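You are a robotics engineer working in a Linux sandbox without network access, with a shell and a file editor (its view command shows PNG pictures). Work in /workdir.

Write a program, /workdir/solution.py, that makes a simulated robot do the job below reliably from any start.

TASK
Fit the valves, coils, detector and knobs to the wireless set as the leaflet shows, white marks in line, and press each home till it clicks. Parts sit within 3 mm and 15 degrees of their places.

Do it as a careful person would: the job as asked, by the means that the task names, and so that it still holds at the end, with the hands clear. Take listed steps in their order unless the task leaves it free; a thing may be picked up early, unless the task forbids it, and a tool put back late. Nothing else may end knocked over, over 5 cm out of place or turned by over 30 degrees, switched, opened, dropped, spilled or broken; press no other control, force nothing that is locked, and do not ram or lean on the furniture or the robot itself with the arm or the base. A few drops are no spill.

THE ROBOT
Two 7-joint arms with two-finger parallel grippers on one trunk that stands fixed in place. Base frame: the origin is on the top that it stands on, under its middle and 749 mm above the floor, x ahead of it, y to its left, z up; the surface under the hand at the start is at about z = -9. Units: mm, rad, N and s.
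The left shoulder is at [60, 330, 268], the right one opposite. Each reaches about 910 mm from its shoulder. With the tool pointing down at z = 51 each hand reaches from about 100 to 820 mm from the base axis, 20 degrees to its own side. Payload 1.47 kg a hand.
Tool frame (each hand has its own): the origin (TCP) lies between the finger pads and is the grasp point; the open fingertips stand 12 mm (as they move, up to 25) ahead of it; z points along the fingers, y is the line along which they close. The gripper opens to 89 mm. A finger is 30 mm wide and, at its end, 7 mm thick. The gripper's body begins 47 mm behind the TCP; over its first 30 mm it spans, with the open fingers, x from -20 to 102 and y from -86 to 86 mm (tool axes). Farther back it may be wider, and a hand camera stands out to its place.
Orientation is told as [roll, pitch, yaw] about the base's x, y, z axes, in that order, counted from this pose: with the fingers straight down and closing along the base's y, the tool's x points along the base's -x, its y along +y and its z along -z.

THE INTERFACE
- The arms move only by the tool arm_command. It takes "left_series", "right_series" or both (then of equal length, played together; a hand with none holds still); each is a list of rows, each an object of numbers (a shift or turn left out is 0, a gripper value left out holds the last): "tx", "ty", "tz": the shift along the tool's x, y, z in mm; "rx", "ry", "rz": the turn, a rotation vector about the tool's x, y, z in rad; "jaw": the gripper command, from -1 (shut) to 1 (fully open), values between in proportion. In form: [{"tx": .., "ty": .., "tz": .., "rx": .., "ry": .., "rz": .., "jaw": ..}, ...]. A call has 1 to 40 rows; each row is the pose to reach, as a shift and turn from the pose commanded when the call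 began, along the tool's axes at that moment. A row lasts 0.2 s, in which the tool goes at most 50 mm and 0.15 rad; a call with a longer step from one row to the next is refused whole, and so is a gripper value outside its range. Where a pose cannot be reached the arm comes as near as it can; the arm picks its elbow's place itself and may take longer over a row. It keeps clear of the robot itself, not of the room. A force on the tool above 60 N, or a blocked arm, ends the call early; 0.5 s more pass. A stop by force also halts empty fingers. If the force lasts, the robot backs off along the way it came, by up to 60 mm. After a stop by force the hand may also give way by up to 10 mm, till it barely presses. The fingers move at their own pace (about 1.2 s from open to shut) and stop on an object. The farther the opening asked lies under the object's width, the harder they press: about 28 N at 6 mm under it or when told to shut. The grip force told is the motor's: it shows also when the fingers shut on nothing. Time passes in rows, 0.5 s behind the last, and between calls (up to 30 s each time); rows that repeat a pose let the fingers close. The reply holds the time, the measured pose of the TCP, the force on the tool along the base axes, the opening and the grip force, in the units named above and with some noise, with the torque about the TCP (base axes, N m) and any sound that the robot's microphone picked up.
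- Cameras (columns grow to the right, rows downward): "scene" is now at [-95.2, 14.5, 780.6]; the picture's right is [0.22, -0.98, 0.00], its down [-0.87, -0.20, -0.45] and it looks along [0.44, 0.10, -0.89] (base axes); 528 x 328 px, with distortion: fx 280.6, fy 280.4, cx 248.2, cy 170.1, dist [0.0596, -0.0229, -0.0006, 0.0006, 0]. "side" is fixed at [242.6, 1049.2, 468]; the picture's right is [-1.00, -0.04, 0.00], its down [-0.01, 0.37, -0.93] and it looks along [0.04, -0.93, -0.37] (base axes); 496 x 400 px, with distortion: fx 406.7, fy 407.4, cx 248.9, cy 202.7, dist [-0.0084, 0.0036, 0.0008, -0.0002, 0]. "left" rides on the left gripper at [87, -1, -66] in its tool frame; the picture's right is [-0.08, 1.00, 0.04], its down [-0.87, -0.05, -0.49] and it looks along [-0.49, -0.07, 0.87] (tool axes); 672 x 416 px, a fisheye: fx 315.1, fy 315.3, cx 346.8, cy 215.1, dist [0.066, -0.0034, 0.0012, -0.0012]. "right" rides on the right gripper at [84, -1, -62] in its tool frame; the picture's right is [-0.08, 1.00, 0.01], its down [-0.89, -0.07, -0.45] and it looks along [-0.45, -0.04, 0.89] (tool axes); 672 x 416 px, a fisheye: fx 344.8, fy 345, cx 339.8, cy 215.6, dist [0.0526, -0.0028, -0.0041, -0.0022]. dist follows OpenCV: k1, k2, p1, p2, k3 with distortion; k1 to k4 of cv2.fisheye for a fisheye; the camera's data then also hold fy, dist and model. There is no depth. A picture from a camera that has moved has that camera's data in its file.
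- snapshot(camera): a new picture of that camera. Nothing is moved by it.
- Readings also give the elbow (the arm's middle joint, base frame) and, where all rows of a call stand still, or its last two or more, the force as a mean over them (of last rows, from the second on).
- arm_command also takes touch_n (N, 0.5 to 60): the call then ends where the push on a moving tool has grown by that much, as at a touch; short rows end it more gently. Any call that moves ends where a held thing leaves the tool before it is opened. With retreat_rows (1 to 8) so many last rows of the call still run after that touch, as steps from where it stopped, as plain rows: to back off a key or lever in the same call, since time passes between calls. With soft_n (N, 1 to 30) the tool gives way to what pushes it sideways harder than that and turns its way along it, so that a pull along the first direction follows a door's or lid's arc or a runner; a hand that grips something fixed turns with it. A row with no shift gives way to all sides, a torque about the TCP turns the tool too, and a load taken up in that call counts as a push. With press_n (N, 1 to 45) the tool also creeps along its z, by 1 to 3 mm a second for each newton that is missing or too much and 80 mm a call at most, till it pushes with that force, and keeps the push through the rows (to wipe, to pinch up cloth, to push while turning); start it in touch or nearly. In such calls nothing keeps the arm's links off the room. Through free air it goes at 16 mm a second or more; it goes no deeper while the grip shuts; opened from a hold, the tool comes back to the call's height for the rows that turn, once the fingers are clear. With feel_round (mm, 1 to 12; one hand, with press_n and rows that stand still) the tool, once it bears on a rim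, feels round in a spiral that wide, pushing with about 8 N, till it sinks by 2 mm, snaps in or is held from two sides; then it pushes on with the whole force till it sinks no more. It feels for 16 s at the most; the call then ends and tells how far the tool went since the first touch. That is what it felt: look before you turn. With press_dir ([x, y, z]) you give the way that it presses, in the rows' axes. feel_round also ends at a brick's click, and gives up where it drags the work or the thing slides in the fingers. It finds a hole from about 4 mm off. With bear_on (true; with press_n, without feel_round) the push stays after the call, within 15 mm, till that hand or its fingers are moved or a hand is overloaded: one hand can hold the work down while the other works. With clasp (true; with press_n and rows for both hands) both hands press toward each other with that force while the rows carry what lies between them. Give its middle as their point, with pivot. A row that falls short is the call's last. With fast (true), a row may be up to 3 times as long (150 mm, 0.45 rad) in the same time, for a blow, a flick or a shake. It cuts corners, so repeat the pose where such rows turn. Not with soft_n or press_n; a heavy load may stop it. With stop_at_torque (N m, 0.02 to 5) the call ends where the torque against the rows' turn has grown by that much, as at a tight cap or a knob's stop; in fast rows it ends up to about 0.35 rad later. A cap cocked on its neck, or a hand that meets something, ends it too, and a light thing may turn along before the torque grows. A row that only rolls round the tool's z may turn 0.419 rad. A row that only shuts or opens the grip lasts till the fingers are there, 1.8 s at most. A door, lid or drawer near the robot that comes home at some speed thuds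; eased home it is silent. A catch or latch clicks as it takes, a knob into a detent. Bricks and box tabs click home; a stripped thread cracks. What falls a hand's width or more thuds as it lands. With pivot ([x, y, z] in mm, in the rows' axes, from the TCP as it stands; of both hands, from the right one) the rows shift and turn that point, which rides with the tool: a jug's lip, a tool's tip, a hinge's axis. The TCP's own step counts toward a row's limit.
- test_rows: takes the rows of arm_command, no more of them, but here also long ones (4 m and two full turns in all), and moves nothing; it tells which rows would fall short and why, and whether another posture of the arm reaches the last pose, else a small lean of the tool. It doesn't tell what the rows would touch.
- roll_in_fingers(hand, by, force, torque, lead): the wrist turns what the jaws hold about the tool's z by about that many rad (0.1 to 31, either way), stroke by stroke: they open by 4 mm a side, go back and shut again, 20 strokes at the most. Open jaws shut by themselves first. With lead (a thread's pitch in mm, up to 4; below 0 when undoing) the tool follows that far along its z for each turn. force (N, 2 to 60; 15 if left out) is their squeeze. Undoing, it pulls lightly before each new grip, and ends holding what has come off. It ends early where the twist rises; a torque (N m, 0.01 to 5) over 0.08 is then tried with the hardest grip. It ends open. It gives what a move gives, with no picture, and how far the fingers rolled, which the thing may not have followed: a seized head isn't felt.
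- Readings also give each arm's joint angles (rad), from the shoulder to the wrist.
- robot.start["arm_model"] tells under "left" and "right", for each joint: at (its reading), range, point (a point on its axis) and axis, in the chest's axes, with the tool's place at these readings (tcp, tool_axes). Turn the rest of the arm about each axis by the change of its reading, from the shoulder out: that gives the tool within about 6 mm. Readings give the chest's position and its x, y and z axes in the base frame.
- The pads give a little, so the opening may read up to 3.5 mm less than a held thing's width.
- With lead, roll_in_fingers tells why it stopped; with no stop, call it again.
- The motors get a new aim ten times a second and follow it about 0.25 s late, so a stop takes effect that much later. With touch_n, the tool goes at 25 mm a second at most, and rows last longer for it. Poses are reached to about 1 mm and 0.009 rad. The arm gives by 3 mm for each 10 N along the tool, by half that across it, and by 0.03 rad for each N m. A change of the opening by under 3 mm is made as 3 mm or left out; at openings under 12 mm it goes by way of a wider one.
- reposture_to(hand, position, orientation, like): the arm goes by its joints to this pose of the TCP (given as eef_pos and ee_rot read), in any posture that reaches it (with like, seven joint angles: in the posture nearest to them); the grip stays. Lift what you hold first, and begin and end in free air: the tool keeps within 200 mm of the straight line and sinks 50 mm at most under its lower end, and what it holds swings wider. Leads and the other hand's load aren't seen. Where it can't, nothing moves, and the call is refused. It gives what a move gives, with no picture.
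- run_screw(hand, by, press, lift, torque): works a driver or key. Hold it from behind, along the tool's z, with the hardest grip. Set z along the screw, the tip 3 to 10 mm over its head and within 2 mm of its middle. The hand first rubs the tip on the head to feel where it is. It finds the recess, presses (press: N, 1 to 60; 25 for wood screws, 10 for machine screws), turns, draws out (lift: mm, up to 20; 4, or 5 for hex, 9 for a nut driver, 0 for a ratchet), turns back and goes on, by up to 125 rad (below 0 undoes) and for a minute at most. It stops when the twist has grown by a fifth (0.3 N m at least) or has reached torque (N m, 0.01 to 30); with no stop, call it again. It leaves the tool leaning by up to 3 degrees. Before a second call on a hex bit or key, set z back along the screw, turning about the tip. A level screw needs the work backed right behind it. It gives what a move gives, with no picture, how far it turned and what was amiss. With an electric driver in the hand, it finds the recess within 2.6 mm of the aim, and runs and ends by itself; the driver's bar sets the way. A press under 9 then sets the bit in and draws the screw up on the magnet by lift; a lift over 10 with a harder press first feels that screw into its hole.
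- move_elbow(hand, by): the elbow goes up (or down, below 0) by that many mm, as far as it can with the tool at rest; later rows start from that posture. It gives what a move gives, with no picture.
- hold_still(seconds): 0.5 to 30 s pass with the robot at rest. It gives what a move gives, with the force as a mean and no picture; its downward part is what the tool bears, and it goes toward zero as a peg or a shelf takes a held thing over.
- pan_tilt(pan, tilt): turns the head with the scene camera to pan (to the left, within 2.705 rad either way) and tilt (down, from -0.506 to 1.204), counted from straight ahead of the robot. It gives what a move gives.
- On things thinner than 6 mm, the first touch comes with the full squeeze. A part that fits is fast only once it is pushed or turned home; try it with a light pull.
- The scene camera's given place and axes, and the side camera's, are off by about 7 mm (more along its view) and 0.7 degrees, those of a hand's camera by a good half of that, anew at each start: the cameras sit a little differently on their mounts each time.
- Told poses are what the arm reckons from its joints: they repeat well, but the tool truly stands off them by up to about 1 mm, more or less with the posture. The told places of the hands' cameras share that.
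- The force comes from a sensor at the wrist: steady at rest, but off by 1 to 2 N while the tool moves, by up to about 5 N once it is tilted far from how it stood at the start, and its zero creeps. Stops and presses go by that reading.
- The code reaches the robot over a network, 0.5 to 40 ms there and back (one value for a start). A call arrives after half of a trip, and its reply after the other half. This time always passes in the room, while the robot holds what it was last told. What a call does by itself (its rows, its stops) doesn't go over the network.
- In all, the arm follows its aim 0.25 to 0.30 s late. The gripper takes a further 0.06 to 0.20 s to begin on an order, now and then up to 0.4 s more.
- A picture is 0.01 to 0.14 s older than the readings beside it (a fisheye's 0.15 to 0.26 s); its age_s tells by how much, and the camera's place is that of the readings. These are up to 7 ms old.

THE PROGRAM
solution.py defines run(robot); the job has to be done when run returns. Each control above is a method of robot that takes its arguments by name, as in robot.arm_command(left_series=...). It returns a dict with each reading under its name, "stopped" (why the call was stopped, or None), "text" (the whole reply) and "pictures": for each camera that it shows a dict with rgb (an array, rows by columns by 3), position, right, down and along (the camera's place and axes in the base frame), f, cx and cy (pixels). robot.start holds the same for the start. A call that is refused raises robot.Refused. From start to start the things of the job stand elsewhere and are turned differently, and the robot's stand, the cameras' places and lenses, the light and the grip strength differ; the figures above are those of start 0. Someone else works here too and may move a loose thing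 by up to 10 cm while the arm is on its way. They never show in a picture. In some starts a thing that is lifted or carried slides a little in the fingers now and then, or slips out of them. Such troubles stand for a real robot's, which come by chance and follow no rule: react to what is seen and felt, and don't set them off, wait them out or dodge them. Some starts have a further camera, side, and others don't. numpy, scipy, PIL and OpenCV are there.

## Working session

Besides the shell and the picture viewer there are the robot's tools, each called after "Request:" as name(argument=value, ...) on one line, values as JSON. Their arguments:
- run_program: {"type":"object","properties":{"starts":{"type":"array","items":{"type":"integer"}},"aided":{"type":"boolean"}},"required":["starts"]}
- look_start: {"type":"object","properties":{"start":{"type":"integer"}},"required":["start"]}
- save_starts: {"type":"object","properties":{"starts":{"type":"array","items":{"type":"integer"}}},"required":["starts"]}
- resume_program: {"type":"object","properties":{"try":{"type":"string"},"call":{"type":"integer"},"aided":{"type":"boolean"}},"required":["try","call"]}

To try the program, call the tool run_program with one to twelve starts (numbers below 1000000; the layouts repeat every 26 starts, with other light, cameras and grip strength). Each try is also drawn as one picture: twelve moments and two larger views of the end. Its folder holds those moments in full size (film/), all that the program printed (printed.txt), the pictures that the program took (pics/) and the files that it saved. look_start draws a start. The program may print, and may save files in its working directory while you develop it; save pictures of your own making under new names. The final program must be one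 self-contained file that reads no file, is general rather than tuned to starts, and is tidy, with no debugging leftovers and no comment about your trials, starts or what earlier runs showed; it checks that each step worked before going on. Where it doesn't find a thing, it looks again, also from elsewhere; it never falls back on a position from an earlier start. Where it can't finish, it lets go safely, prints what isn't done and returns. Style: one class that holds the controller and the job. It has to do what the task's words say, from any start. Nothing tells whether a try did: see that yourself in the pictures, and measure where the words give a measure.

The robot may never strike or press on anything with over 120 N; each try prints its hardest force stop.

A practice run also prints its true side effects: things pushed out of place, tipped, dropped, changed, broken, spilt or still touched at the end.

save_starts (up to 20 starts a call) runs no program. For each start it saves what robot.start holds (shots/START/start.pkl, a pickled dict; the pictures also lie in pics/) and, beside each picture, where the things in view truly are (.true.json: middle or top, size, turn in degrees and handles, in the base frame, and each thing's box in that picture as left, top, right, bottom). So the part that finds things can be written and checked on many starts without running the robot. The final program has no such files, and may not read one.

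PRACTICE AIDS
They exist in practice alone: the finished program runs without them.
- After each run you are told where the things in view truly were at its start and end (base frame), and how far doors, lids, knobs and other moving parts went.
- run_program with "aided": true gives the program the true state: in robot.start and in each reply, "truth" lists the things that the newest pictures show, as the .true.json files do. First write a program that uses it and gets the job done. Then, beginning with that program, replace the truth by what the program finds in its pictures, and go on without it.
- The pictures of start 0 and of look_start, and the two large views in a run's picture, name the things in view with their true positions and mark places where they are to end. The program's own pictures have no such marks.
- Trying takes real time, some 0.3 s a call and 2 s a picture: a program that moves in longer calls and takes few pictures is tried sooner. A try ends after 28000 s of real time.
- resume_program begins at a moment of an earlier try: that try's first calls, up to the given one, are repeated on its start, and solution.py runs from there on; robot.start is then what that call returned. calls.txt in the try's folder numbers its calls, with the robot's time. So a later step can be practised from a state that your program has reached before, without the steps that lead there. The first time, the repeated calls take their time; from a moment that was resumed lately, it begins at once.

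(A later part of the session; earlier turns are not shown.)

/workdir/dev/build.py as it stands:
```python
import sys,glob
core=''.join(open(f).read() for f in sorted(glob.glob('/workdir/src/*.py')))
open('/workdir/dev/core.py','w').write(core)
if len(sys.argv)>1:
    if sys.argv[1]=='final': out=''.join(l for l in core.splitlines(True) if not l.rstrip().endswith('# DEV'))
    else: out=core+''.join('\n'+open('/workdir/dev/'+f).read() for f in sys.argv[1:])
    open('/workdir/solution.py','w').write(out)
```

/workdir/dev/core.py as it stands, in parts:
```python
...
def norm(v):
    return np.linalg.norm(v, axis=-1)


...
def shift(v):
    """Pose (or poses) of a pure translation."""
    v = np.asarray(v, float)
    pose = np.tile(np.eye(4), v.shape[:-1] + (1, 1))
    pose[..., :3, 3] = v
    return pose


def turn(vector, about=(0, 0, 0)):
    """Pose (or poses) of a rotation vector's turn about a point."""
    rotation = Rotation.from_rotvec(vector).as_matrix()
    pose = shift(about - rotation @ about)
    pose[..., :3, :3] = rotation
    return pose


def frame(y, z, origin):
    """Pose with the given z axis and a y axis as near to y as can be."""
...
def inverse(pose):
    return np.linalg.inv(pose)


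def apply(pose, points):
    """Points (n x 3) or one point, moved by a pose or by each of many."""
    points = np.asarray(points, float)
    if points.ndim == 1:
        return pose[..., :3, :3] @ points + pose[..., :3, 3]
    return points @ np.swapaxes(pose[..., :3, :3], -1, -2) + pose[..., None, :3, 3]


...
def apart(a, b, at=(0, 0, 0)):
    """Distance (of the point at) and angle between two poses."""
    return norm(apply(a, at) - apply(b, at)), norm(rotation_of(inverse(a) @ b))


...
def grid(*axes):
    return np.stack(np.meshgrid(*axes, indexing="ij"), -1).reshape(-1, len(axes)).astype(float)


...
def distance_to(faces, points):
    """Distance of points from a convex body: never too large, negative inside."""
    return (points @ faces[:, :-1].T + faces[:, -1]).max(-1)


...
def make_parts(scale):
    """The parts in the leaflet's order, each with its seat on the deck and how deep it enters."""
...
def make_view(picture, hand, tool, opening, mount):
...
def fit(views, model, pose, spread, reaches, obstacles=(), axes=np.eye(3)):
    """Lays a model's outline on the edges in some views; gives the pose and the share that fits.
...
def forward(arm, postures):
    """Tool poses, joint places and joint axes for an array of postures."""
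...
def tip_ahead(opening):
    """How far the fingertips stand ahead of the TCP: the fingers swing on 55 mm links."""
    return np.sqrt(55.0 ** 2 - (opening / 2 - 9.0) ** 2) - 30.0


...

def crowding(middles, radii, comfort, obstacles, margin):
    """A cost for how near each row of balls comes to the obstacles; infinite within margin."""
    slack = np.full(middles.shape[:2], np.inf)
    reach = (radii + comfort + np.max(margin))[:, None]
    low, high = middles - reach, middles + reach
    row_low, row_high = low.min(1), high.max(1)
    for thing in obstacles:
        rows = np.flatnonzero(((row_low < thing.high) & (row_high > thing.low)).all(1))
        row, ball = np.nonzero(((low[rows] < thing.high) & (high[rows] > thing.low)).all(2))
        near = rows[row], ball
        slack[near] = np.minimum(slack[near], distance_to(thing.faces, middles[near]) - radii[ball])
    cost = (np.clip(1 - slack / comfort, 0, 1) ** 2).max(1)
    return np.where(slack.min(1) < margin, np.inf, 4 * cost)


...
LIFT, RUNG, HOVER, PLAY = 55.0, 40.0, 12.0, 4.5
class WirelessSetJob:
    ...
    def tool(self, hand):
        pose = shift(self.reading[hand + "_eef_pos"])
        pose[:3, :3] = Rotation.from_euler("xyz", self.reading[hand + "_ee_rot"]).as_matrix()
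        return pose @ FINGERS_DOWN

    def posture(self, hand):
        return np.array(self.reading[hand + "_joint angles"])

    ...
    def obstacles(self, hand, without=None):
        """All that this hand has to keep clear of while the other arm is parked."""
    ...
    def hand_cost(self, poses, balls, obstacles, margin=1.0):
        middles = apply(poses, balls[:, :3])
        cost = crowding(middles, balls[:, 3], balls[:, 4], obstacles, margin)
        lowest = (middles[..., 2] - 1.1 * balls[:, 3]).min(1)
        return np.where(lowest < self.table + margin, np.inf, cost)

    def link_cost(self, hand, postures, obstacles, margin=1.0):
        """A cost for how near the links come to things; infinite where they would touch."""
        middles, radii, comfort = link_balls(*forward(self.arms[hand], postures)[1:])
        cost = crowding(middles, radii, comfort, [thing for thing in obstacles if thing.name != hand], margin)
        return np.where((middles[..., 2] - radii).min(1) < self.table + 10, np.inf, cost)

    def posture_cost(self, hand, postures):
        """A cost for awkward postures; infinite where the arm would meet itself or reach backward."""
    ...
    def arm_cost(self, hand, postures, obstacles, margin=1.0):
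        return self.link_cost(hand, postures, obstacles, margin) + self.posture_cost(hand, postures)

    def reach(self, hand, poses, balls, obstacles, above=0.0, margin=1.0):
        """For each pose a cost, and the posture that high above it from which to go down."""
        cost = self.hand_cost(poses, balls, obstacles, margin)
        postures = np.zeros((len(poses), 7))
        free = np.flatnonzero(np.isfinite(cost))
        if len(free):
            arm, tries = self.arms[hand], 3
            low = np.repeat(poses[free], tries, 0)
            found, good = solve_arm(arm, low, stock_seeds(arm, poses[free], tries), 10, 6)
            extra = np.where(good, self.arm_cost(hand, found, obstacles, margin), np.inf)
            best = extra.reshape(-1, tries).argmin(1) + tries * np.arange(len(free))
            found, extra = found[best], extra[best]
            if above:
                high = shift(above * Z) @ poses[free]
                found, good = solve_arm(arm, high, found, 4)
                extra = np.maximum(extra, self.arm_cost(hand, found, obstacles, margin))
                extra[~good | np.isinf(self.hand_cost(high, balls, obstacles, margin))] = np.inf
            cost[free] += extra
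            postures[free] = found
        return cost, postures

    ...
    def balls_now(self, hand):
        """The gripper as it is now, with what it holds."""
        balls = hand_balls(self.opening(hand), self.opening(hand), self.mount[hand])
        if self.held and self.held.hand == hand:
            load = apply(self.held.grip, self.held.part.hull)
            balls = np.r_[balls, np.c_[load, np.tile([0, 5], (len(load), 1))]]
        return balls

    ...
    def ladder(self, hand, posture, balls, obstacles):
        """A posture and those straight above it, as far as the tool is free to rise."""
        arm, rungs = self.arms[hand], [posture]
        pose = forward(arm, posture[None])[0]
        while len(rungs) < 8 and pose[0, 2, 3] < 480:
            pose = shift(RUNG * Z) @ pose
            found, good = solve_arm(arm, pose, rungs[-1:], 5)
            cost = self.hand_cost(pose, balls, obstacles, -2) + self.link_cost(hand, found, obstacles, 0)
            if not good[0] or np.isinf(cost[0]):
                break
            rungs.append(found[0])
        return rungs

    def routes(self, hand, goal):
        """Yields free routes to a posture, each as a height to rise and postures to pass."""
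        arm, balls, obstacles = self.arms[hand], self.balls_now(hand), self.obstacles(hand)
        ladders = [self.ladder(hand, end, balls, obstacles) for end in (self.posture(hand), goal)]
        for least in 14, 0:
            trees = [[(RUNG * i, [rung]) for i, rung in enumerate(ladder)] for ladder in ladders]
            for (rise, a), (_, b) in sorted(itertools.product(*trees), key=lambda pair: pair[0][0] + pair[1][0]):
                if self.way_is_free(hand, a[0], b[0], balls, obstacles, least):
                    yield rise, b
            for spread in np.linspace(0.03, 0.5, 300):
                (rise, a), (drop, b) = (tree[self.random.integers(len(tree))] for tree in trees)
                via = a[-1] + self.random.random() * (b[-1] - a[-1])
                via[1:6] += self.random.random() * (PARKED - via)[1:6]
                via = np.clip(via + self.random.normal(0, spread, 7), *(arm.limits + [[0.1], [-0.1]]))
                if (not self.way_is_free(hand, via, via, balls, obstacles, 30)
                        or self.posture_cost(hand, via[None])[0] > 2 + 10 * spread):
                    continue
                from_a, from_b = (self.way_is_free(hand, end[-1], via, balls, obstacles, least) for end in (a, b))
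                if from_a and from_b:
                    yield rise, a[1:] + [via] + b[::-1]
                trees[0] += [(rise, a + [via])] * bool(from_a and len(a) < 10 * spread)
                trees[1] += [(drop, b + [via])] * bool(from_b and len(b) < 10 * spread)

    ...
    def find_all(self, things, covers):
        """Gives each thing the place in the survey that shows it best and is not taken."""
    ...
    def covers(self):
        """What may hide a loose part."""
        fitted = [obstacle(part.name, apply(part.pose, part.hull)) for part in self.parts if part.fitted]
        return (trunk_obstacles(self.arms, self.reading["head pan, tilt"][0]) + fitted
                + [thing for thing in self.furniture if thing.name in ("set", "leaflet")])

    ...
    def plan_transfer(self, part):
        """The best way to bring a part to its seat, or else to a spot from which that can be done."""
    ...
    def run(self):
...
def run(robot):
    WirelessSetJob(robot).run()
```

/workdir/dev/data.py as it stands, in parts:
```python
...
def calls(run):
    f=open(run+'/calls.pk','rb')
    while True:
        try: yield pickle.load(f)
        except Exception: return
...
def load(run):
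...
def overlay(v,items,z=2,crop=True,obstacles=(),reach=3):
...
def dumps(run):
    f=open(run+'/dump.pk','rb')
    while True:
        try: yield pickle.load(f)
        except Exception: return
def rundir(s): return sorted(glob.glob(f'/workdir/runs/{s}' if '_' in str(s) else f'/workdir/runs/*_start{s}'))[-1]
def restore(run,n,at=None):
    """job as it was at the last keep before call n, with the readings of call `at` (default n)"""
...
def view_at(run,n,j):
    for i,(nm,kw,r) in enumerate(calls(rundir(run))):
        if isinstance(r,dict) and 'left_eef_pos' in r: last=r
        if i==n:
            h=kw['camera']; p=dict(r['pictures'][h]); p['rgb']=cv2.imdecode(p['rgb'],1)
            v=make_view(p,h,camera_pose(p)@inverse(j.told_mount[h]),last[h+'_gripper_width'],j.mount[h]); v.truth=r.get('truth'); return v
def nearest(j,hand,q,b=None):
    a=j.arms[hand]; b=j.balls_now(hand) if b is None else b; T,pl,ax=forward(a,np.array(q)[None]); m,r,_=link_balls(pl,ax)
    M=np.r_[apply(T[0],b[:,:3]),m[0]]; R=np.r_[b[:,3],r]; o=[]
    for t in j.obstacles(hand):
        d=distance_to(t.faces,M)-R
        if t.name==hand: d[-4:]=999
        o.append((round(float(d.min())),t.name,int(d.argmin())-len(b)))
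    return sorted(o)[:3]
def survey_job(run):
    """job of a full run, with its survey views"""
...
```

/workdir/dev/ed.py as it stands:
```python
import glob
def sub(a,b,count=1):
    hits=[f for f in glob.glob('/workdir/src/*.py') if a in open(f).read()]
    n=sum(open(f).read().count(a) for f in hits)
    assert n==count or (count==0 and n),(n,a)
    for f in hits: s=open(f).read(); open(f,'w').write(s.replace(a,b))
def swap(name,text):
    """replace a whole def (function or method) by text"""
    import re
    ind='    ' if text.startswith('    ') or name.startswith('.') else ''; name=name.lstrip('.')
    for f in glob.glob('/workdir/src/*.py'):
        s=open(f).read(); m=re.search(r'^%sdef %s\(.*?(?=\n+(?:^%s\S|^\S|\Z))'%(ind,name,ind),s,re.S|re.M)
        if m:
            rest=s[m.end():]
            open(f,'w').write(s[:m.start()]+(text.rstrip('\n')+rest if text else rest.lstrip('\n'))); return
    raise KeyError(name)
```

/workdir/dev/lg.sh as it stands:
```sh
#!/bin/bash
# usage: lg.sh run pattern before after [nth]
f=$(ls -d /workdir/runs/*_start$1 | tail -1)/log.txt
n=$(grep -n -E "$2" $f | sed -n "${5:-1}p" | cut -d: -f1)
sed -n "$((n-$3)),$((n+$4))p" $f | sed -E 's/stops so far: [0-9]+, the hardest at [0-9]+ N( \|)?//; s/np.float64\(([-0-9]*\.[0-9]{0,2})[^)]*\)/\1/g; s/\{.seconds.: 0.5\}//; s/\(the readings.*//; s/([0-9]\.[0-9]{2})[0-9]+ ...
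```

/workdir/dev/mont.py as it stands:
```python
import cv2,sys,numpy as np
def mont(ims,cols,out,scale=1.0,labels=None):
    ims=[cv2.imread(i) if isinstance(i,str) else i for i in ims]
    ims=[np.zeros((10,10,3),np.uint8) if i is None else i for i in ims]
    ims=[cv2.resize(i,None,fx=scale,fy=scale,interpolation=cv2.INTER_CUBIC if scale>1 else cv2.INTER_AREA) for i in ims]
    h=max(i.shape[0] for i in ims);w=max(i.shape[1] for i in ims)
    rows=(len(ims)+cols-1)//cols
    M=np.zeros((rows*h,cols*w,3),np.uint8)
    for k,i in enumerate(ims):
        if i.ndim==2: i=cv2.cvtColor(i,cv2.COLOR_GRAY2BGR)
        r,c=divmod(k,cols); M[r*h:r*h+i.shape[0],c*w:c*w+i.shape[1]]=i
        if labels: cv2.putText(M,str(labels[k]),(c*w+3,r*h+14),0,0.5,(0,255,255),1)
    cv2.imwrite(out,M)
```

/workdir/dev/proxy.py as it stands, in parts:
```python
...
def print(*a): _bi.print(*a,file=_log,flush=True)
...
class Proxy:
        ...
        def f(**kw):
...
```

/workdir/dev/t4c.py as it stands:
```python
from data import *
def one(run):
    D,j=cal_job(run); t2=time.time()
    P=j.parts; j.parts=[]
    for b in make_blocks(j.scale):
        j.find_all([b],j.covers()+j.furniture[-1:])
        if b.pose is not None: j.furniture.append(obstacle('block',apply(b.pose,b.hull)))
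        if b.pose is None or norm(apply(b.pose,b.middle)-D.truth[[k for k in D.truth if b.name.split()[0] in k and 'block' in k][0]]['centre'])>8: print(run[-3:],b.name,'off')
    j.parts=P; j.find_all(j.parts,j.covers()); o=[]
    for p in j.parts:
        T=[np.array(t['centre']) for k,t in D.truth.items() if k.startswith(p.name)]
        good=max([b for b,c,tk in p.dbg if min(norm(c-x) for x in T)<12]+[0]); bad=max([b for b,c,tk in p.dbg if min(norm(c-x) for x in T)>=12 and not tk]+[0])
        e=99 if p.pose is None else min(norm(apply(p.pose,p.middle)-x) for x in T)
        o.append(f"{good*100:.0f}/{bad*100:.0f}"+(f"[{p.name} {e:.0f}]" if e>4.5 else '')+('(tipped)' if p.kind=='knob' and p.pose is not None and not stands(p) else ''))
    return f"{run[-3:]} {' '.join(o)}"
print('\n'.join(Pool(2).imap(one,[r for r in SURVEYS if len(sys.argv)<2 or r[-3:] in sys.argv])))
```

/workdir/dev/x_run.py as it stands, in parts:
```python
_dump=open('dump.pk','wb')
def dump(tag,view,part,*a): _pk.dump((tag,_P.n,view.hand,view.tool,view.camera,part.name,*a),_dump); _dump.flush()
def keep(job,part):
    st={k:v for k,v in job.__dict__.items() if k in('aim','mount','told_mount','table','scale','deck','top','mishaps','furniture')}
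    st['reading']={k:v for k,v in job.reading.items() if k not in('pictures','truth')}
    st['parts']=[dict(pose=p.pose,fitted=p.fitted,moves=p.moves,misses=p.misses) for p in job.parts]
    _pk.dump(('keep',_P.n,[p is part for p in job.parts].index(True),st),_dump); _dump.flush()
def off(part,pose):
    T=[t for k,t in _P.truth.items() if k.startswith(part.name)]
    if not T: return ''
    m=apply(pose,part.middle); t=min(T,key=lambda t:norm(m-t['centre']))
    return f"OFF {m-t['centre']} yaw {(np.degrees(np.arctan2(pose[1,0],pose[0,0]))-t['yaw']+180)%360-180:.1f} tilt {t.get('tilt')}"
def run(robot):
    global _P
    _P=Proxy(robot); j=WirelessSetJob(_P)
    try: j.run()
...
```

```bash
cd /workdir/dev; python3 - <<'EOF'
s=open('/workdir/dev/t4c.py').read()
s=s.replace("norm(apply(b.pose,b.middle)-D.truth[[k for k in D.truth if b.name.split()[0] in k and 'block' in k][0]]['centre'])>8","min(norm(apply(b.pose,b.middle)-t['centre']) for k,t in D.truth.items() if 'block' in k)>8")
open('/workdir/dev/t4c.py','w').write(s)
EOF
OMP_NUM_THREADS=1 timeout 570 python3 t4c.py
```

```text
104 71/0 71/0 74/0 77/14 79/14 75/16 72/40 68/53 68/47 78/54
105 64/0 64/0 85/0 83/16 77/9 84/16 83/48 75/49 76/46 46/32[blue valve 6]
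106 65/0 65/0 84/31 85/4 81/5 79/16 75/42 73/49 64/41 83/48
108 61/27 61/27 78/0 74/13 85/18 71/12 79/49 79/47 84/53 82/54
109 70/17 70/17 85/15 78/20 75/13 86/17 75/44 73/52 79/49 76/53
110 68/17 68/17 87/28 68/14 73/22 87/21 80/50 75/55 88/54 83/54
111 68/20 68/20 86/0 86/13 82/19 89/16 86/55 78/49 78/45 83/56
112 60/14 60/14 86/0 81/9 77/22 87/11 50/51[red valve 37] 54/50 70/56 45/17[blue valve 7]
113 66/0 66/0 84/23 73/13 80/8 90/16 71/50 72/45 73/47 79/51
114 68/22 68/22 88/0 75/12 86/23 77/17 74/47 77/53 76/55 80/51
115 64/0 64/0 79/0 73/7 88/19 82/11 76/55 66/44 80/46 83/48
116 59/0 59/0 75/18 78/12 85/19 87/18 64/57 72/49 57/48 79/52
117 54/23 54/23 91/0 82/22 86/21 89/18 80/52 81/47 70/48 55/49
118 57/18 57/18 82/17 82/16 86/17 89/13 83/47 77/49 83/52 80/51
119 58/17 58/17 88/0 73/11 87/13 88/10 78/49 72/46 78/44 82/48
120 68/15 68/15 85/0 75/11 79/20 86/13 67/56 79/55 63/55 71/57
121 57/29 57/27 87/23 81/12 81/21 77/23 85/55 81/49 84/37 84/51
122 67/0 67/0 90/0 84/21 86/20 88/15 68/49 60/50 38/27[green valve 6] 61/50
123 59/0 59/0 55/0 75/7 89/17 92/17 48/42[red valve 5] 74/49 74/47 75/49
124 59/19 59/19 91/0 82/16 82/21 83/11 71/52 56/45 75/51 77/48
125 61/17 61/17 90/17 82/10 79/21 83/15 76/54 73/49 75/53 77/50
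126 57/15 57/18 89/0 85/15 79/18 88/16 74/47 80/55 80/47 71/36
127 59/16 59/16 78/18 73/12 87/17 80/13 55/47 63/43 71/44 76/44
129 68/17 68/17 78/8 88/21 88/12 91/14 69/48 68/48 69/45 76/59
```

```bash
cd /workdir/dev; ./lg.sh 158 "no way" 6 1; echo; ./lg.sh 161 "no way" 8 1
```

```text
spot tuning knob [] None
spot small knob [0.78, 0.49, 0.01, -0.05] [ 0.04 -0.79  0.  ]
PLAN small knob right False 6.5 (15, 0.8) [150.89 193.41  -1.68] [468.   -52.    -1.68]
  #131 take/set_jaw r t205.2 p[107.4, -719.9, 401.9] F[0.0, 0.2, -0.2] w32.0 g0.1   cpu 1.4
  #132 <genexpr>/swing/swing l t208.0 p[373.2, 382.8, 262.9] F[-0.2, -0.1, 0.0] w35.2 g0.1  
  #133 travel/<genexpr>/swing l t210.7 p[108.1, 720.3, 402.0] F[-0.2, 0.3, -0.2] w35.2 g0.1  
TROUBLE small knob the right arm finds no way to its goal
  #134 travel/<genexpr>/swing l t214.9 p[233.7, 641.2, 118.0] F[0.0, -0.3, -0.2] w35.2 g0.0   cpu 3.0

  #216 take/move/follow l t340.4 p[665.0, 410.3, 68.5] F[0.0, -0.3, 0.4] w58.8 g0.0  
  #217 take/move/follow l t342.6 p[664.7, 409.9, 27.1] F[-0.2, -0.1, 0.2] w58.8 g0.0 {'touch_n': 7} 
  #218 take/set_jaw l t344.0 p[664.7, 410.1, 27.2] F[-0.3, -0.2, 0.4] w49.6 g16.6  
  #219 rise/move/follow l t345.6 p[665.3, 410.3, 83.2] F[-0.3, -0.2, -0.6] w49.6 g16.7  
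  #220 take/look l t346.6 p[665.3, 410.2, 82.7] F[-0.1, -0.1, -0.4] w49.6 g16.0  
  #221 take/look snap left
grip 0.94 0.94 [ 0.02 -0.06  0.02] [ 0.02 -0.   -0.02] OFF [ 0.6  -0.21 -0.32] yaw 0.0 tilt 91
  #222 rise/move/follow l t348.4 p[664.0, 409.8, 242.1] F[0.0, -0.1, -0.9] w49.6 g16.1  
  #223 travel/<genexpr>/swing REFUSED it found no way there; nothing moved
  #225 swing/glide/follow l t356.7 p[626.1, 229.5, 272.0] F[0.0, 0.0, -0.4] w49.6 g15.8  
```

```bash
cd /workdir/dev; ./lg.sh 161 "finds no way" 12 1; cat > tmp.py <<'EOF'
from data import *
j,p=restore('016_start158',133) if glob.glob('/workdir/runs/016_start158') else restore(rundir(158).split('/')[-1],133)
J=survey_job(rundir(158).split('/')[-1]); J.find_all([],J.covers()); j.plan=J.plan
plan=j.plan_transfer(p); h=plan.hand; print(h,plan.cost,plan.over_part,forward(j.arms[h],plan.over_part[None])[0][0][:3,3],j.posture(h))
balls,obs=j.balls_now(h),j.obstacles(h)
L=j.ladder(h,plan.over_part,balls,obs)
for q in L: print(q,forward(j.arms[h],q[None])[0][0][:3,3],nearest(j,h,q),j.posture_cost(h,q[None]))
t=time.time(); print(next(j.routes(h,plan.over_part),None),time.time()-t)
EOF
OMP_NUM_THREADS=1 python3 tmp.py
```

```text
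  #288 travel/move/follow r t469.5 p[177.0, -247.7, 82.9] F[0.4, 0.2, 0.0] w47.3 g0.0  
  #289 take/look r t470.5 p[176.9, -247.5, 83.2] F[0.2, 0.3, 0.1] w47.3 g0.1  
  #290 take/look snap right
confirm 0.68 (0.51, 0.00)
  both 0.73 (0.12, 0.00) low -0.00 [-0.    1.    0.05] OFF [-0.18  0.27 -0.22] yaw -43.7 tilt 87
  #291 take/move/follow r t471.7 p[177.7, -247.1, 67.8] F[0.1, 0.1, 0.2] w47.3 g0.0  
  #292 take/move/follow r t473.9 p[177.3, -246.5, 28.1] F[-0.4, 0.4, 0.2] w47.3 g0.0 {'touch_n': 7} 
  #293 take/set_jaw r t476.0 p[177.4, -246.5, 28.1] F[-0.3, 0.3, 0.3] w38.4 g19.1  
  #294 rise/move/follow r t477.6 p[177.3, -246.7, 83.1] F[0.1, 0.4, -0.7] w38.4 g19.0  
  #295 take/look r t478.6 p[177.4, -246.7, 82.9] F[0.3, 0.4, -0.6] w38.4 g19.4  
  #296 take/look snap right
grip 0.44 0.44 [0.14 0.24 0.1 ] [ 0.01  0.   -0.01] OFF [-2.74 -0.74  9.42] yaw -77.2 tilt 62
TROUBLE red valve the right arm finds no way to its goal
  #297 rise/move/follow r t483.4 p[177.3, -247.2, 123.9] F[0.1, 0.5, -0.5] w38.4 g19.3   cpu 3.3
right 6.4782170869026325 [ 0.74  0.32  0.67  2.25 -0.64  0.46 -2.32] [144.   180.28  83.38] [-1.4  -0.25 -0.04  1.8  -0.01  1.6   0.33]
[ 0.74  0.32  0.67  2.25 -0.64  0.46 -2.32] [144.   180.28  83.38] [(2, 'left', -16), (7, 'post', -2), (31, 'set', -75)] [0.17]
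None 2.769606590270996
```

```bash
cd /workdir/dev; cat > tmp2.py <<'EOF'
from ed import *
sub('''        arm, balls, obstacles = self.arms[hand], self.balls_now(hand), self.obstacles(hand)
        ladders = [self.ladder(hand, end, balls, obstacles) for end in (self.posture(hand), goal)]
''','''        arm, obstacles, ends = self.arms[hand], self.obstacles(hand), (self.posture(hand), goal)
        balls = slimmed(self.balls_now(hand), forward(arm, np.array(ends))[0], obstacles)
        ladders = [self.ladder(hand, end, balls, obstacles) for end in ends]
''')
sub('self.link_cost(hand, found, obstacles, 0)','self.link_cost(hand, found, obstacles, -6)')
sub('''def crowding(middles''','''def slimmed(balls, poses, obstacles):
    """The balls, made a little smaller where they would touch an obstacle in one of the poses."""
    room = np.min([distance_to(thing.faces, apply(poses, balls[:, :3])) for thing in obstacles], (0, 1))
    return np.c_[balls[:, :3], np.clip(room - 2, balls[:, 3] - 12, balls[:, 3]), balls[:, 4]]


def crowding(middles''')
sub('''                extra = np.maximum(extra, self.arm_cost(hand, found, obstacles, margin))
                extra[~good | np.isinf(self.hand_cost(high, balls, obstacles, margin))] = np.inf
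''','''                extra = np.where(good, np.maximum(extra, self.arm_cost(hand, found, obstacles, margin)), np.inf)
                extra += 3 * np.isinf(self.hand_cost(shift(2 * RUNG * Z) @ high, balls, obstacles, margin))
                cost[free] = np.maximum(cost[free], self.hand_cost(high, balls, obstacles, margin))
''')
EOF
python3 tmp2.py; python3 build.py proxy.py x_run.py; OMP_NUM_THREADS=1 python3 tmp.py; cat > tmp.py <<'EOF'
from data import *
r=rundir(161).split('/')[-1]
j,p=restore(r,296,280)
J=survey_job(r); J.find_all([],J.covers()); j.plan=J.plan
plan=j.plan_transfer(p); h=plan.hand; print(h,plan.cost,plan.over_part,forward(j.arms[h],plan.over_part[None])[0][0][:3,3])
j2,_=restore(r,296,293); grip=inverse(j2.tool(h))@p.pose
j2,_=restore(r,296); j.reading=j2.reading; j.held=Record(hand=h,part=p,grip=grip); plan=j.plan_transfer(p)
print(nearest(j,h,j.posture(h)),nearest(j,h,plan.over_goal))
t=time.time(); print(next(j.routes(h,plan.over_goal),None),time.time()-t)
v=view_at(r,296,j); v0=view_at(r,290,j)
cv2.imwrite('/workdir/v/a.png',np.hstack([overlay(v0,[(p.model,p.pose)],1,False),overlay(v,[(p.model,v.tool@grip)],1,False)]))
EOF
OMP_NUM_THREADS=1 python3 tmp.py
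```

```text
left 7.801825639953552 [ 1.33 -0.44  0.11  2.92 -0.28  1.11  2.69] [143.31 178.97  84.93] [-1.4  -0.25 -0.04  1.8  -0.01  1.6   1.75]
[ 1.33 -0.44  0.11  2.92 -0.28  1.11  2.69] [143.31 178.97  84.93] [(28, 'post', -45), (28, 'set', -22), (39, 'left', 2)] [0.01]
[ 1.35 -0.57  0.1   2.87 -0.25  1.28  2.64] [143.31 178.97 124.93] [(39, 'set', -34), (43, 'post', -44), (49, 'left', 2)] [0.01]
[ 1.36 -0.66  0.1   2.8  -0.24  1.43  2.6 ] [143.31 178.97 164.93] [(51, 'left', -2), (58, 'left', -49), (59, 'post', -3)] [0.01]
[ 1.36 -0.71  0.1   2.71 -0.24  1.57  2.56] [143.31 178.97 204.93] [(50, 'left', -49), (58, 'left', -49), (66, 'post', -3)] [0.04]
[ 1.36 -0.74  0.1   2.62 -0.24  1.69  2.53] [143.31 178.97 244.93] [(50, 'left', -49), (58, 'left', -49), (74, 'post', -3)] [0.12]
[ 1.35 -0.74  0.1   2.51 -0.24  1.8   2.5 ] [143.31 178.97 284.93] [(53, 'left', -57), (61, 'left', -57), (82, 'post', -3)] [0.14]
[ 1.35 -0.73  0.1   2.39 -0.25  1.9   2.46] [143.31 178.97 324.93] [(57, 'left', -57), (65, 'left', -57), (89, 'post', -3)] [0.11]
[ 1.34 -0.71  0.11  2.26 -0.26  2.    2.43] [143.31 178.97 364.93] [(76, 'left', -57), (84, 'left', -57), (97, 'post', -3)] [0.03]
(0.0, [array([ 1.36, -0.66,  0.1 ,  2.8 , -0.24,  1.43,  2.6 ])]) 0.04290890693664551
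right 6.8289516804085135 [ 0.8  -0.41 -0.36  2.87 -0.02  1.21 -2.9 ] [ 179.11 -246.44   86.31]
[(-1, 'right', -77), (16, 'red valve', -8), (26, 'right', -83)] [(44, 'fallen', -121), (47, 'set', -115), (62, 'leaflet', -84)]
(40.0, [array([0.12, 0.38, 0.41, 1.63, 0.76, 1.51, 1.11])]) 1.4859936237335205
```

View /workdir/v/a.png

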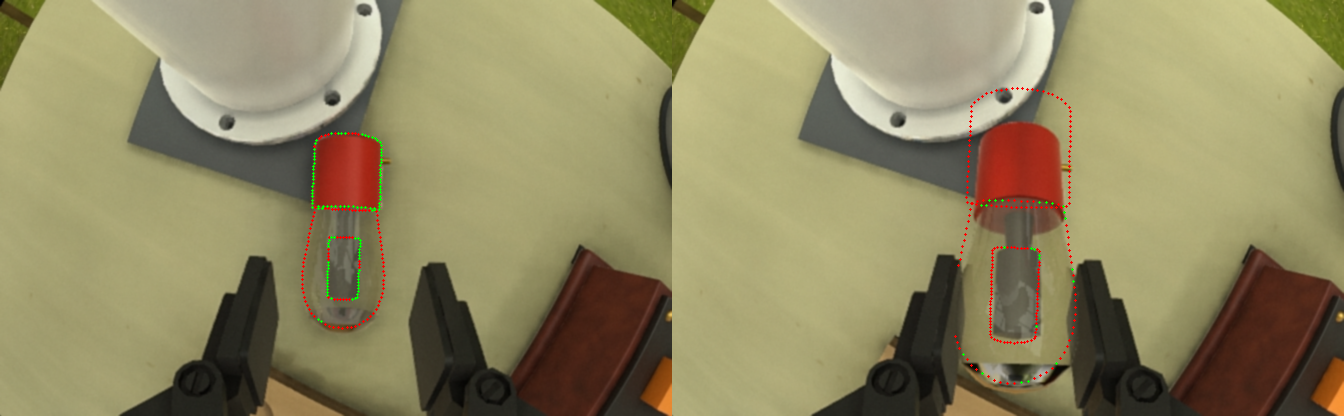

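```bash
cd /workdir/dev; cat > tmp.py <<'EOF'
from data import *
r=rundir(161).split('/')[-1]
j,p=restore(r,296,293); h='right'; grip=inverse(j.tool(h))@p.pose; print(p.width,grip[:3,3],apply(grip,p.waist*Z),tip_ahead(p.width))
view=view_at(r,296,j); was=view.tool@grip; t=[t for t in view.truth if t['name']==p.name][0]; print(t)
pads,axes=(tip_ahead(p.width)-8)*Z,view.tool[:3,:3]
ims=[]
for G,sp in ((grid((0,-5,5),(0,-5,5),(0,-.25,.25)),(1,.5,1,.002,.03,.002)),(grid((0,-7,7),(0,-7,7,-14),(0,-.3,.3,-.6,.6)),(1,.5,1,.002,.03,.002)),(grid((0,-7,7),(0,-7,7,-14),(0,-.3,.3,-.6,.6)),(2,.5,2,.02,.06,.02))):
    t0=time.process_time()
    R=[fit([view],p.model,view.tool@shift((x,0,z))@turn(s*Y,pads)@grip,sp,(12,8,5,4),axes=axes) for x,z,s in G]
    R.sort(key=lambda f:-(f[1]-0.01*apart(f[0],was,p.waist*Z)[0]))
    print(time.process_time()-t0,[(round(s,2),(apply(P,p.middle)-t['centre']).round(1),round(np.degrees(np.arccos(P[2,2])))) for P,s in R[:3]])
    ims.append(overlay(view,[(p.model,R[0][0])],2,False)[100:,450:900])
cv2.imwrite('/workdir/v/a.png',np.hstack(ims))
EOF
OMP_NUM_THREADS=1 python3 tmp.py; grep -h "take/set_jaw" ../runs/016_*start161/log.txt | cut -c1-120; grep -h -B1 -A0 "^grip" ../runs/01[356]_*/log.txt | grep "^grip" | awk '$3<0.6' | cut -c1-150 | sed -E 's/([0-9]\.[0-9]{2})[0-9]+/\1/g' | head -50
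```

```text
38.74923718823229 [54.   -0.52 51.16] [ 0.28 -0.43 13.42] 24.01265859987471
{'name': 'red valve', 'centre': [152.0, -254.0, 61.0], 'size': [39.0, 40.0, 89.0], 'yaw': -176.0, 'tilt': 62, 'foot_top_z': [21.0, 101.0]}
0.25833826000000004 [(np.float64(0.56), array([-1. , -0.2,  3.7]), 73), (np.float64(0.56), array([3.8, 1.1, 1.1]), 72), (np.float64(0.54), array([ 0.3,  0. , -1. ]), 71)]
0.5219733710000001 [(np.float64(0.77), array([-2. , -0.7,  1.2]), 54), (np.float64(0.74), array([-1. , -0.6,  5.5]), 54), (np.float64(0.69), array([ 1.7,  0.3, -3.7]), 67)]
0.5362518870000001 [(np.float64(0.88), array([ 0.7,  0.3, -0.5]), 62), (np.float64(0.81), array([0.4, 0.1, 1.8]), 59), (np.float64(0.82), array([-0.7, -0.3,  1.4]), 56)]
  #85 take/set_jaw l t150.8 p[579.2, 397.3, 138.5] F[-0.1, -0.2, 0.1] w37.5 g0.1   cpu 1.5
  #91 take/set_jaw l t162.0 p[561.6, 345.7, 32.9] F[0.0, 0.1, 0.5] w29.7 g17.8  
  #112 take/set_jaw r t192.6 p[106.7, -720.1, 402.0] F[0.4, -0.2, 0.3] w38.1 g0.0   cpu 1.1
  #122 take/set_jaw r t211.1 p[466.9, 159.7, 32.2] F[0.0, 0.0, 0.8] w29.7 g17.0  
  #147 take/set_jaw l t246.2 p[250.0, 319.7, 133.9] F[0.0, 0.1, 0.3] w34.7 g0.1  
  #154 take/set_jaw l t254.4 p[198.2, 308.8, 28.5] F[-0.1, -0.1, 0.7] w25.5 g16.3  
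  #177 take/set_jaw r t281.9 p[107.1, -720.4, 402.1] F[0.3, 0.2, 0.2] w51.5 g0.1   cpu 1.1
  #187 take/set_jaw r t300.3 p[448.2, 22.0, 26.2] F[0.3, 0.2, 0.4] w43.1 g17.3  
  #212 take/set_jaw l t337.1 p[665.2, 469.1, 125.0] F[-0.3, -0.1, 0.2] w58.8 g0.0   cpu 1.0
  #218 take/set_jaw l t344.0 p[664.7, 410.1, 27.2] F[-0.3, -0.2, 0.4] w49.6 g16.6  
  #249 take/set_jaw l t405.9 p[397.2, 335.7, 100.6] F[0.0, -0.1, 0.5] w72.0 g0.1   cpu 1.3
  #255 take/set_jaw l t413.0 p[403.5, 426.1, 24.3] F[-0.1, 0.2, 0.7] w62.4 g16.7  
  #282 take/set_jaw r t452.6 p[108.1, -720.0, 402.2] F[0.1, 0.0, 0.3] w47.3 g0.0   cpu 3.2
  #293 take/set_jaw r t476.0 p[177.4, -246.5, 28.1] F[-0.3, 0.3, 0.3] w38.4 g19.1  
grip 0.56 0.56 [0.05 0.14 0.05] [-0.  0. -2.] OFF [ 0.07 -0.48  0.26] yaw 6.6 tilt 0
grip 0.48 0.48 [-0.03 -0.03 -0.04] [-0.  0.  0.] OFF [0.29 0.82 0.2 ] yaw -9.9 tilt 87
grip 0.56 0.56 [0.04 0.05 0.04] [ 0.  0. -0.] OFF [  17.87 -108.12   24.58] yaw -9.6 tilt 0
grip 0.53 0.53 [0.07 0.51 0.09] [ 0.01  0.   -0.01] OFF [-1.77  0.48  1.  ] yaw -5.0 tilt 88
grip 0.53 0.53 [0.1  0.13 0.1 ] [ 0.01  0.   -0.01] OFF [ 1.37 -1.56 -0.75] yaw 0.1 tilt 5
grip 0.59 0.59 [0.13 0.11 0.13] [-0.  0.  0.] OFF [ 1.4  -1.5  -0.93] yaw -0.5 tilt 5
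grip 0.36 0.36 [0.04 0.06 0.05] [-0. -0.  0.] OFF [ 0.4  -0.76 -0.39] yaw -0.0 tilt 1
grip 0.59 0.59 [-0.03 -0.17 -0.03] [ 0.  0. -0.] OFF [-0.2  -1.36  0.27] yaw -37.1 tilt 87
grip 0.54 0.54 [-0.08  0.14 -0.1 ] [ 0.  0. -0.] OFF [ 1.   -0.14  0.62] yaw -0.1 tilt 91
grip 0.47 0.47 [-0.04 -0.19 -0.03] [-0. -0.  0.] OFF [ 0.11 -0.61 54.93] yaw 0.4 tilt 0
grip 0.54 0.54 [ 0.04 -0.07  0.05] [-0.  0.  0.] OFF [  13.93 -115.04   68.8 ] yaw -0.2 tilt 0
grip 0.56 0.56 [0.03 0.06 0.03] [ 0. -0. -0.] OFF [-206.45 -246.21    1.28] yaw -105.3 tilt 0
grip 0.51 0.51 [ 0.02 -0.08  0.02] [ 0.  0. -0.] OFF [-205.05 -245.93  -41.53] yaw -105.2 tilt 0
grip 0.59 0.59 [ 0.   -0.01  0.  ] [-0.  0.  0.] OFF [  60.42 -431.27   98.02] yaw -8.5 tilt 0
grip 0.50 0.50 [ 0.1  -0.08  0.1 ] [ 0.  0. -0.] OFF [-0.91 -0.3   0.68] yaw -62.2 tilt 0
grip 0.54 0.54 [0.04 0.06 0.03] [-0.  0.  0.] OFF [-0.11 -0.74 -0.03] yaw -2.6 tilt 1
grip 0.41 0.41 [-0.01 -0.1   0.  ] [-0.  0.  0.] OFF [-0.74 -0.03  1.33] yaw -10.0 tilt 87
grip 0.16 0.16 [-0.01  0.32 -0.  ] [ 0.01  0.   -0.01] OFF [-3.58  1.3  -4.69] yaw 89.7 tilt 99
grip 0.25 0.25 [-0.    0.12  0.  ] [ 0.   -0.   -0.01] OFF [-2.95 -4.43 -2.25] yaw -89.8 tilt 14
grip 0.54 0.54 [ 0.02 -0.08  0.02] [ 0.  0. -0.] OFF [-1.2  -0.15 -0.33] yaw -154.2 tilt 0
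grip 0.59 0.59 [0.19 0.22 0.17] [-0.01  0.    0.01] OFF [ 1.08 -0.03  0.95] yaw 0.3 tilt 5
grip 0.16 0.53 [1.56 0.13 2.06] [-0.   -0.24  0.  ] OFF [0.1  0.02 0.36] yaw 0.3 tilt 4
grip 0.53 0.53 [ 0.11 -0.04  0.11] [-0. -0.  0.] OFF [-0.1   0.78  0.28] yaw 0.3 tilt 4
grip 0.59 0.59 [-0.06 -0.43 -0.1 ] [ 0.  0. -0.] OFF [-0.3  -0.19 55.  ] yaw -9.7 tilt 87
grip 0.0 0.54 [ -9.18  -0.02 -10.26] [  0.  -12.2   0. ] OFF [-1.99 -1.23  5.5 ] yaw -9.9 tilt 87
grip 0.44 0.44 [0.14 0.24 0.1 ] [ 0.01  0.   -0.01] OFF [-2.74 -0.74  9.42] yaw -77.2 tilt 62
grip 0.34 0.58 [ 2.57 -0.02 -2.57] [ -0.   -13.94  -0.  ] OFF [ 5.16 -0.1   2.5 ] yaw -0.6 tilt 0
grip 0.58 0.58 [-0.02 -0.11 -0.02] [-0.  0.  0.] OFF [-0.2   0.99 54.2 ] yaw 1.1 tilt 0
grip 0.59 0.59 [0.03 0.47 0.05] [ 0. -0. -0.] OFF [0.27 0.93 0.8 ] yaw -10.9 tilt 87
grip 0.51 0.51 [-0.02 -0.16 -0.02] [ 0. -0. -0.] OFF [0.28 0.08 1.03] yaw -9.9 tilt 87
```

View /workdir/v/a.png

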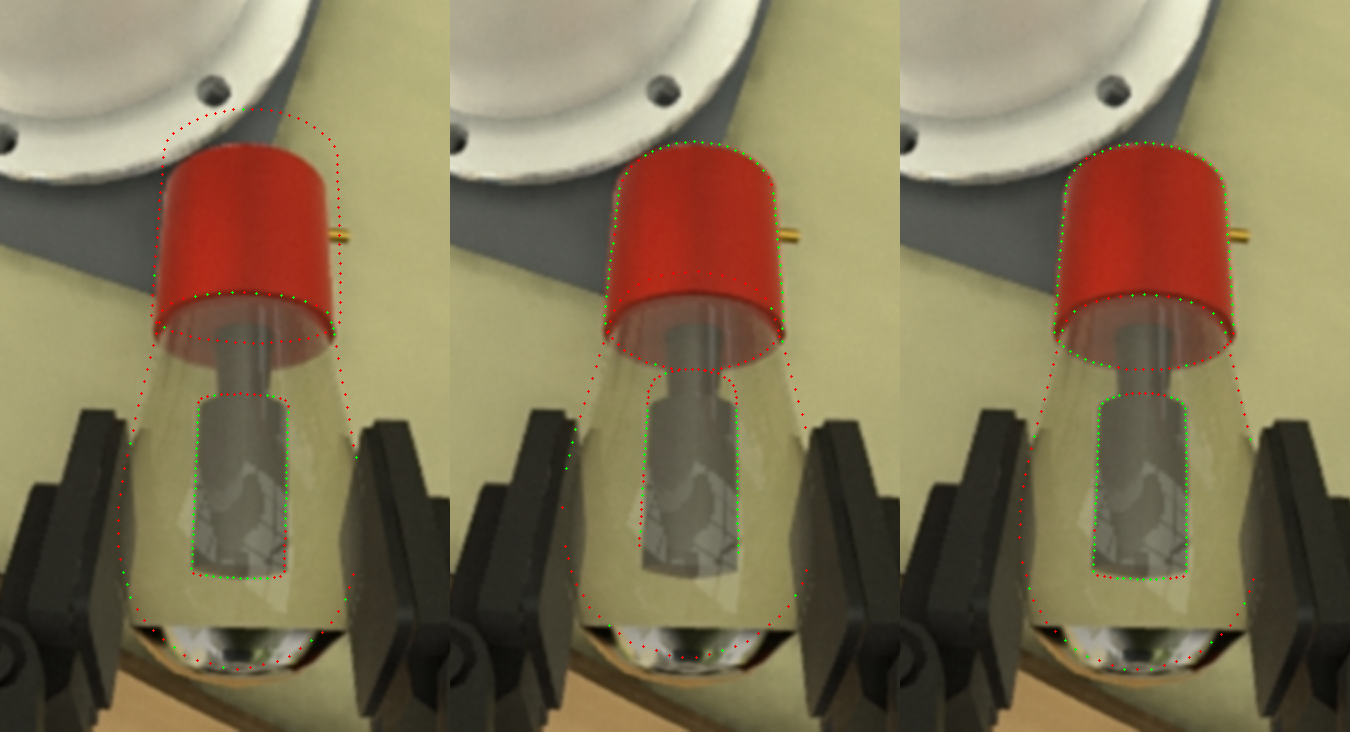

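```bash
cd /workdir/dev; cat > tgrip.py <<'EOF'
from data import *
def items(run):
    f='/tmp/grips_'+run.split('/')[-1]+'.pk'
    if not os.path.exists(f):
        D={d[1]:d for d in dumps(run) if d[0]=='grip'}; out=[]
        for i,(nm,kw,r) in enumerate(calls(run)):
            if isinstance(r,dict) and 'left_eef_pos' in r: last=r
            if i in D and nm=='snapshot':
                d=D[i]; out.append((d,r['pictures'][d[2]],last[d[2]+'_gripper_width'],r.get('truth')))
        pickle.dump(out,open(f,'wb'))
    P=None
    for d,p,w,T in pickle.load(open(f,'rb')):
        _,n,h,tool,cam,name,was,pose,deck,scale=d[:10]
        P=P or {q.name:q for q in make_parts(scale)}; part=P[name]
        v=make_view(dict(p,rgb=cv2.imdecode(p['rgb'],1)),h,tool,w,inverse(tool)@cam)
        T=[t for t in T or [] if t['name']==name and norm(apply(was,part.middle)-t['centre'])<40]
        yield n,v,part,was,T[0] if T else None
def centre(part,P):
    pts=np.concatenate([q.points for q in part.model]); return apply(P,part.middle)
def one(run):
    o=[]
    for n,view,part,was,t in items(run):
        sight=frame(view.tool[:3,1],apply(was,part.middle)-view.camera[:3,3],0)[:3,:3]; grip=inverse(view.tool)@was
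        pose,share=fit([view],part.model,was,(0.25,0.5,0.01,0.001,0.001,0.002),(6,4,4),axes=sight)
        if share>=0.75: continue
        pads,axes=(tip_ahead(part.width)-8)*Z,view.tool[:3,:3]; R=[(pose,share)]
        for G,sp in ((grid((0,-5,5),(0,-5,5),(0,-.25,.25)),(1,.5,1,.002,.03,.002)),(grid((0,-7,7),(0,-7,7,-14),(0,-.3,.3,-.6,.6)),(2,.5,2,.02,.06,.02))):
            R.append(max((fit([view],part.model,view.tool@shift((x,0,z))@turn(s*Y,pads)@grip,sp,(12,8,5,4),axes=axes) for x,z,s in G),key=lambda f:f[1]-0.01*apart(f[0],was)[0]))
        if max(R[1][1],R[2][1])<share+0.17 and not (t and norm(centre(part,pose)-t['centre'])>2.5): continue
        o.append(f"{run[14:17]}/{run[-3:]}#{n} {part.name[:10]:10} t{t and t['tilt']} "+' | '.join(f"{s:.2f} e{norm(centre(part,P)-t['centre']) if t else -1:.1f} m{apart(P,was)[0]:.0f} t{np.degrees(np.arccos(P[2,2].clip(-1,1))):.0f}" for P,s in R))
    return o
if __name__=='__main__':
    print('\n'.join(sum(Pool(2).map(one,sorted(glob.glob('/workdir/runs/'+sys.argv[1]))),[])))
EOF
OMP_NUM_THREADS=1 timeout 570 python3 tgrip.py '01[356]_*'
```

```text
013/130#216 small knob t0 0.32 e1.2 m0 t0 | 0.84 e3.1 m4 t0 | 0.85 e3.6 m5 t1
013/131#137 tuning kno t1 0.64 e2.1 m1 t0 | 0.88 e0.9 m2 t0 | 0.89 e0.5 m2 t1
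013/131#175 small knob t0 0.60 e1.4 m0 t0 | 0.82 e5.9 m7 t1 | 0.76 e7.6 m9 t3
013/131#214 crystal de t1 0.50 e4.4 m0 t0 | 0.82 e1.9 m4 t0 | 0.83 e2.7 m2 t0
013/132#578 green valv t87 0.49 e0.9 m0 t87 | 0.47 e1.0 m0 t87 | 0.80 e12.4 m15 t66
013/133#278 purple coi t91 0.56 e1.5 m0 t90 | 0.79 e1.4 m1 t89 | 0.78 e1.8 m2 t89
013/133#488 orange coi t91 0.56 e0.9 m1 t90 | 0.87 e1.3 m2 t89 | 0.92 e1.4 m2 t90
013/135#282 purple coi t88 0.54 e2.1 m1 t90 | 0.54 e2.1 m1 t90 | 0.96 e0.9 m3 t88
013/135#288 purple coi t5 0.53 e2.2 m0 t0 | 0.60 e1.5 m2 t0 | 0.87 e0.7 m4 t4
013/135#356 red valve  t3 0.64 e1.6 m0 t0 | 0.88 e1.6 m4 t1 | 0.89 e0.7 m4 t4
013/137#459 yellow val t87 0.73 e1.3 m0 t87 | 0.91 e2.0 m3 t89 | 0.89 e1.9 m3 t89
013/137#675 blue valve t87 0.69 e2.7 m0 t92 | 0.75 e2.0 m0 t91 | 0.78 e1.2 m1 t91
013/139#384 red valve  t87 0.67 e1.4 m0 t87 | 0.69 e1.6 m0 t87 | 0.86 e12.3 m6 t68
013/139#389 red valve  t87 0.66 e1.5 m0 t87 | 0.67 e1.5 m1 t87 | 0.83 e13.4 m6 t68
013/139#413 red valve  t88 0.00 e2.1 m0 t87 | 0.62 e3.5 m13 t76 | 0.58 e3.7 m14 t75
013/139#424 red valve  t12 0.70 e3.5 m0 t0 | 0.62 e3.2 m0 t1 | 0.67 e3.5 m2 t1
013/139#490 yellow val t87 0.64 e1.6 m0 t87 | 0.64 e1.6 m0 t87 | 0.86 e12.8 m6 t68
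015/143#215 small knob t0 0.55 e0.5 m0 t0 | 0.89 e0.8 m1 t0 | 0.90 e3.5 m2 t18
015/143#560 yellow val t87 0.59 e1.4 m0 t87 | 0.70 e5.3 m4 t86 | 0.77 e7.1 m6 t85
015/144#227 crystal de t4 0.33 e4.2 m0 t0 | 0.88 e2.9 m6 t1 | 0.88 e1.4 m5 t1
015/144#421 purple coi t88 0.61 e2.8 m0 t91 | 0.85 e1.3 m3 t87 | 0.86 e1.5 m3 t87
015/144#608 yellow val t87 0.60 e1.1 m0 t87 | 0.61 e1.0 m1 t87 | 0.84 e13.1 m7 t69
015/144#706 green valv t0 0.55 e2.6 m0 t0 | 0.94 e0.4 m3 t2 | 0.94 e0.5 m2 t1
015/146#96 tuning kno t0 0.60 e2.6 m0 t2 | 0.75 e3.1 m5 t14 | 0.74 e4.0 m6 t14
015/146#173 small knob t0 0.67 e1.7 m0 t3 | 0.86 e7.3 m7 t3 | 0.83 e1.6 m1 t1
015/146#180 small knob tNone 0.69 e-1.0 m0 t0 | 0.84 e-1.0 m7 t0 | 0.89 e-1.0 m5 t1
015/147#191 small knob t1 0.54 e0.8 m0 t0 | 0.78 e2.8 m4 t1 | 0.85 e0.9 m2 t1
015/147#363 purple coi t3 0.62 e1.6 m0 t0 | 0.79 e1.3 m2 t2 | 0.92 e3.3 m2 t6
015/147#366 purple coi t3 0.67 e1.7 m0 t0 | 0.81 e1.5 m1 t2 | 0.92 e2.3 m2 t4
015/148#585 green valv t99 0.16 e6.0 m0 t87 | 0.27 e5.9 m1 t88 | 0.37 e3.3 m6 t89
015/148#590 green valv t14 0.25 e5.8 m0 t0 | 0.32 e5.5 m1 t0 | 0.35 e4.1 m2 t1
015/149#465 red valve  t99 0.57 e2.9 m0 t83 | 0.84 e2.1 m11 t97 | 0.87 e1.9 m12 t99
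015/150#543 green valv t87 0.38 e1.5 m0 t87 | 0.62 e4.3 m8 t76 | 0.76 e8.1 m9 t81
015/150#549 green valv t12 0.69 e3.7 m0 t0 | 0.82 e10.7 m7 t1 | 0.77 e9.3 m8 t3
015/151#102 tuning kno t3 0.49 e1.9 m0 t0 | 0.72 e2.4 m1 t1 | 0.75 e3.0 m2 t1
015/151#140 tuning kno t5 0.67 e3.5 m0 t0 | 0.73 e3.1 m1 t1 | 0.76 e2.0 m2 t4
015/151#143 tuning kno t4 0.69 e3.3 m0 t0 | 0.69 e2.9 m1 t1 | 0.77 e2.0 m2 t3
015/151#174 small knob t0 0.55 e1.3 m0 t0 | 0.71 e1.6 m3 t14 | 0.72 e2.4 m2 t18
015/151#223 crystal de t4 0.73 e2.9 m0 t0 | 0.88 e2.4 m4 t0 | 0.86 e2.2 m2 t3
015/151#362 purple coi t88 0.70 e1.7 m0 t91 | 0.83 e1.8 m2 t92 | 0.91 e1.6 m2 t88
015/151#459 red valve  t87 0.67 e0.7 m0 t91 | 0.88 e2.1 m5 t87 | 0.88 e1.2 m4 t87
015/152#203 small knob t0 0.60 e1.6 m0 t0 | 0.84 e0.9 m1 t0 | 0.86 e5.4 m5 t17
015/152#291 purple coi t5 0.59 e1.4 m0 t0 | 0.59 e1.6 m1 t1 | 0.89 e1.2 m2 t4
015/152#294 purple coi t4 0.61 e1.1 m0 t0 | 0.58 e2.1 m3 t1 | 0.92 e0.6 m2 t4
015/152#411 orange coi t4 0.16 e2.8 m0 t0 | 0.54 e0.4 m3 t0 | 0.94 e1.1 m4 t4
015/152#414 orange coi t4 0.53 e0.8 m0 t0 | 0.50 e0.7 m0 t0 | 0.89 e0.4 m3 t4
015/152#622 yellow val t4 0.61 e1.9 m0 t0 | 0.85 e1.1 m4 t2 | 0.90 e4.2 m5 t9
015/153#432 red valve  tNone 0.59 e-1.0 m0 t87 | 0.59 e-1.0 m1 t87 | 0.83 e-1.0 m7 t73
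016/157#337 green valv t87 0.00 e2.0 m0 t87 | 0.54 e6.0 m14 t99 | 0.36 e5.9 m6 t103
016/161#296 red valve  t62 0.44 e9.8 m0 t87 | 0.45 e9.4 m1 t87 | 0.88 e1.0 m30 t62
016/165#155 small knob t0 0.35 e0.5 m0 t0 | 0.59 e5.7 m4 t14 | 0.65 e9.1 m9 t0
```

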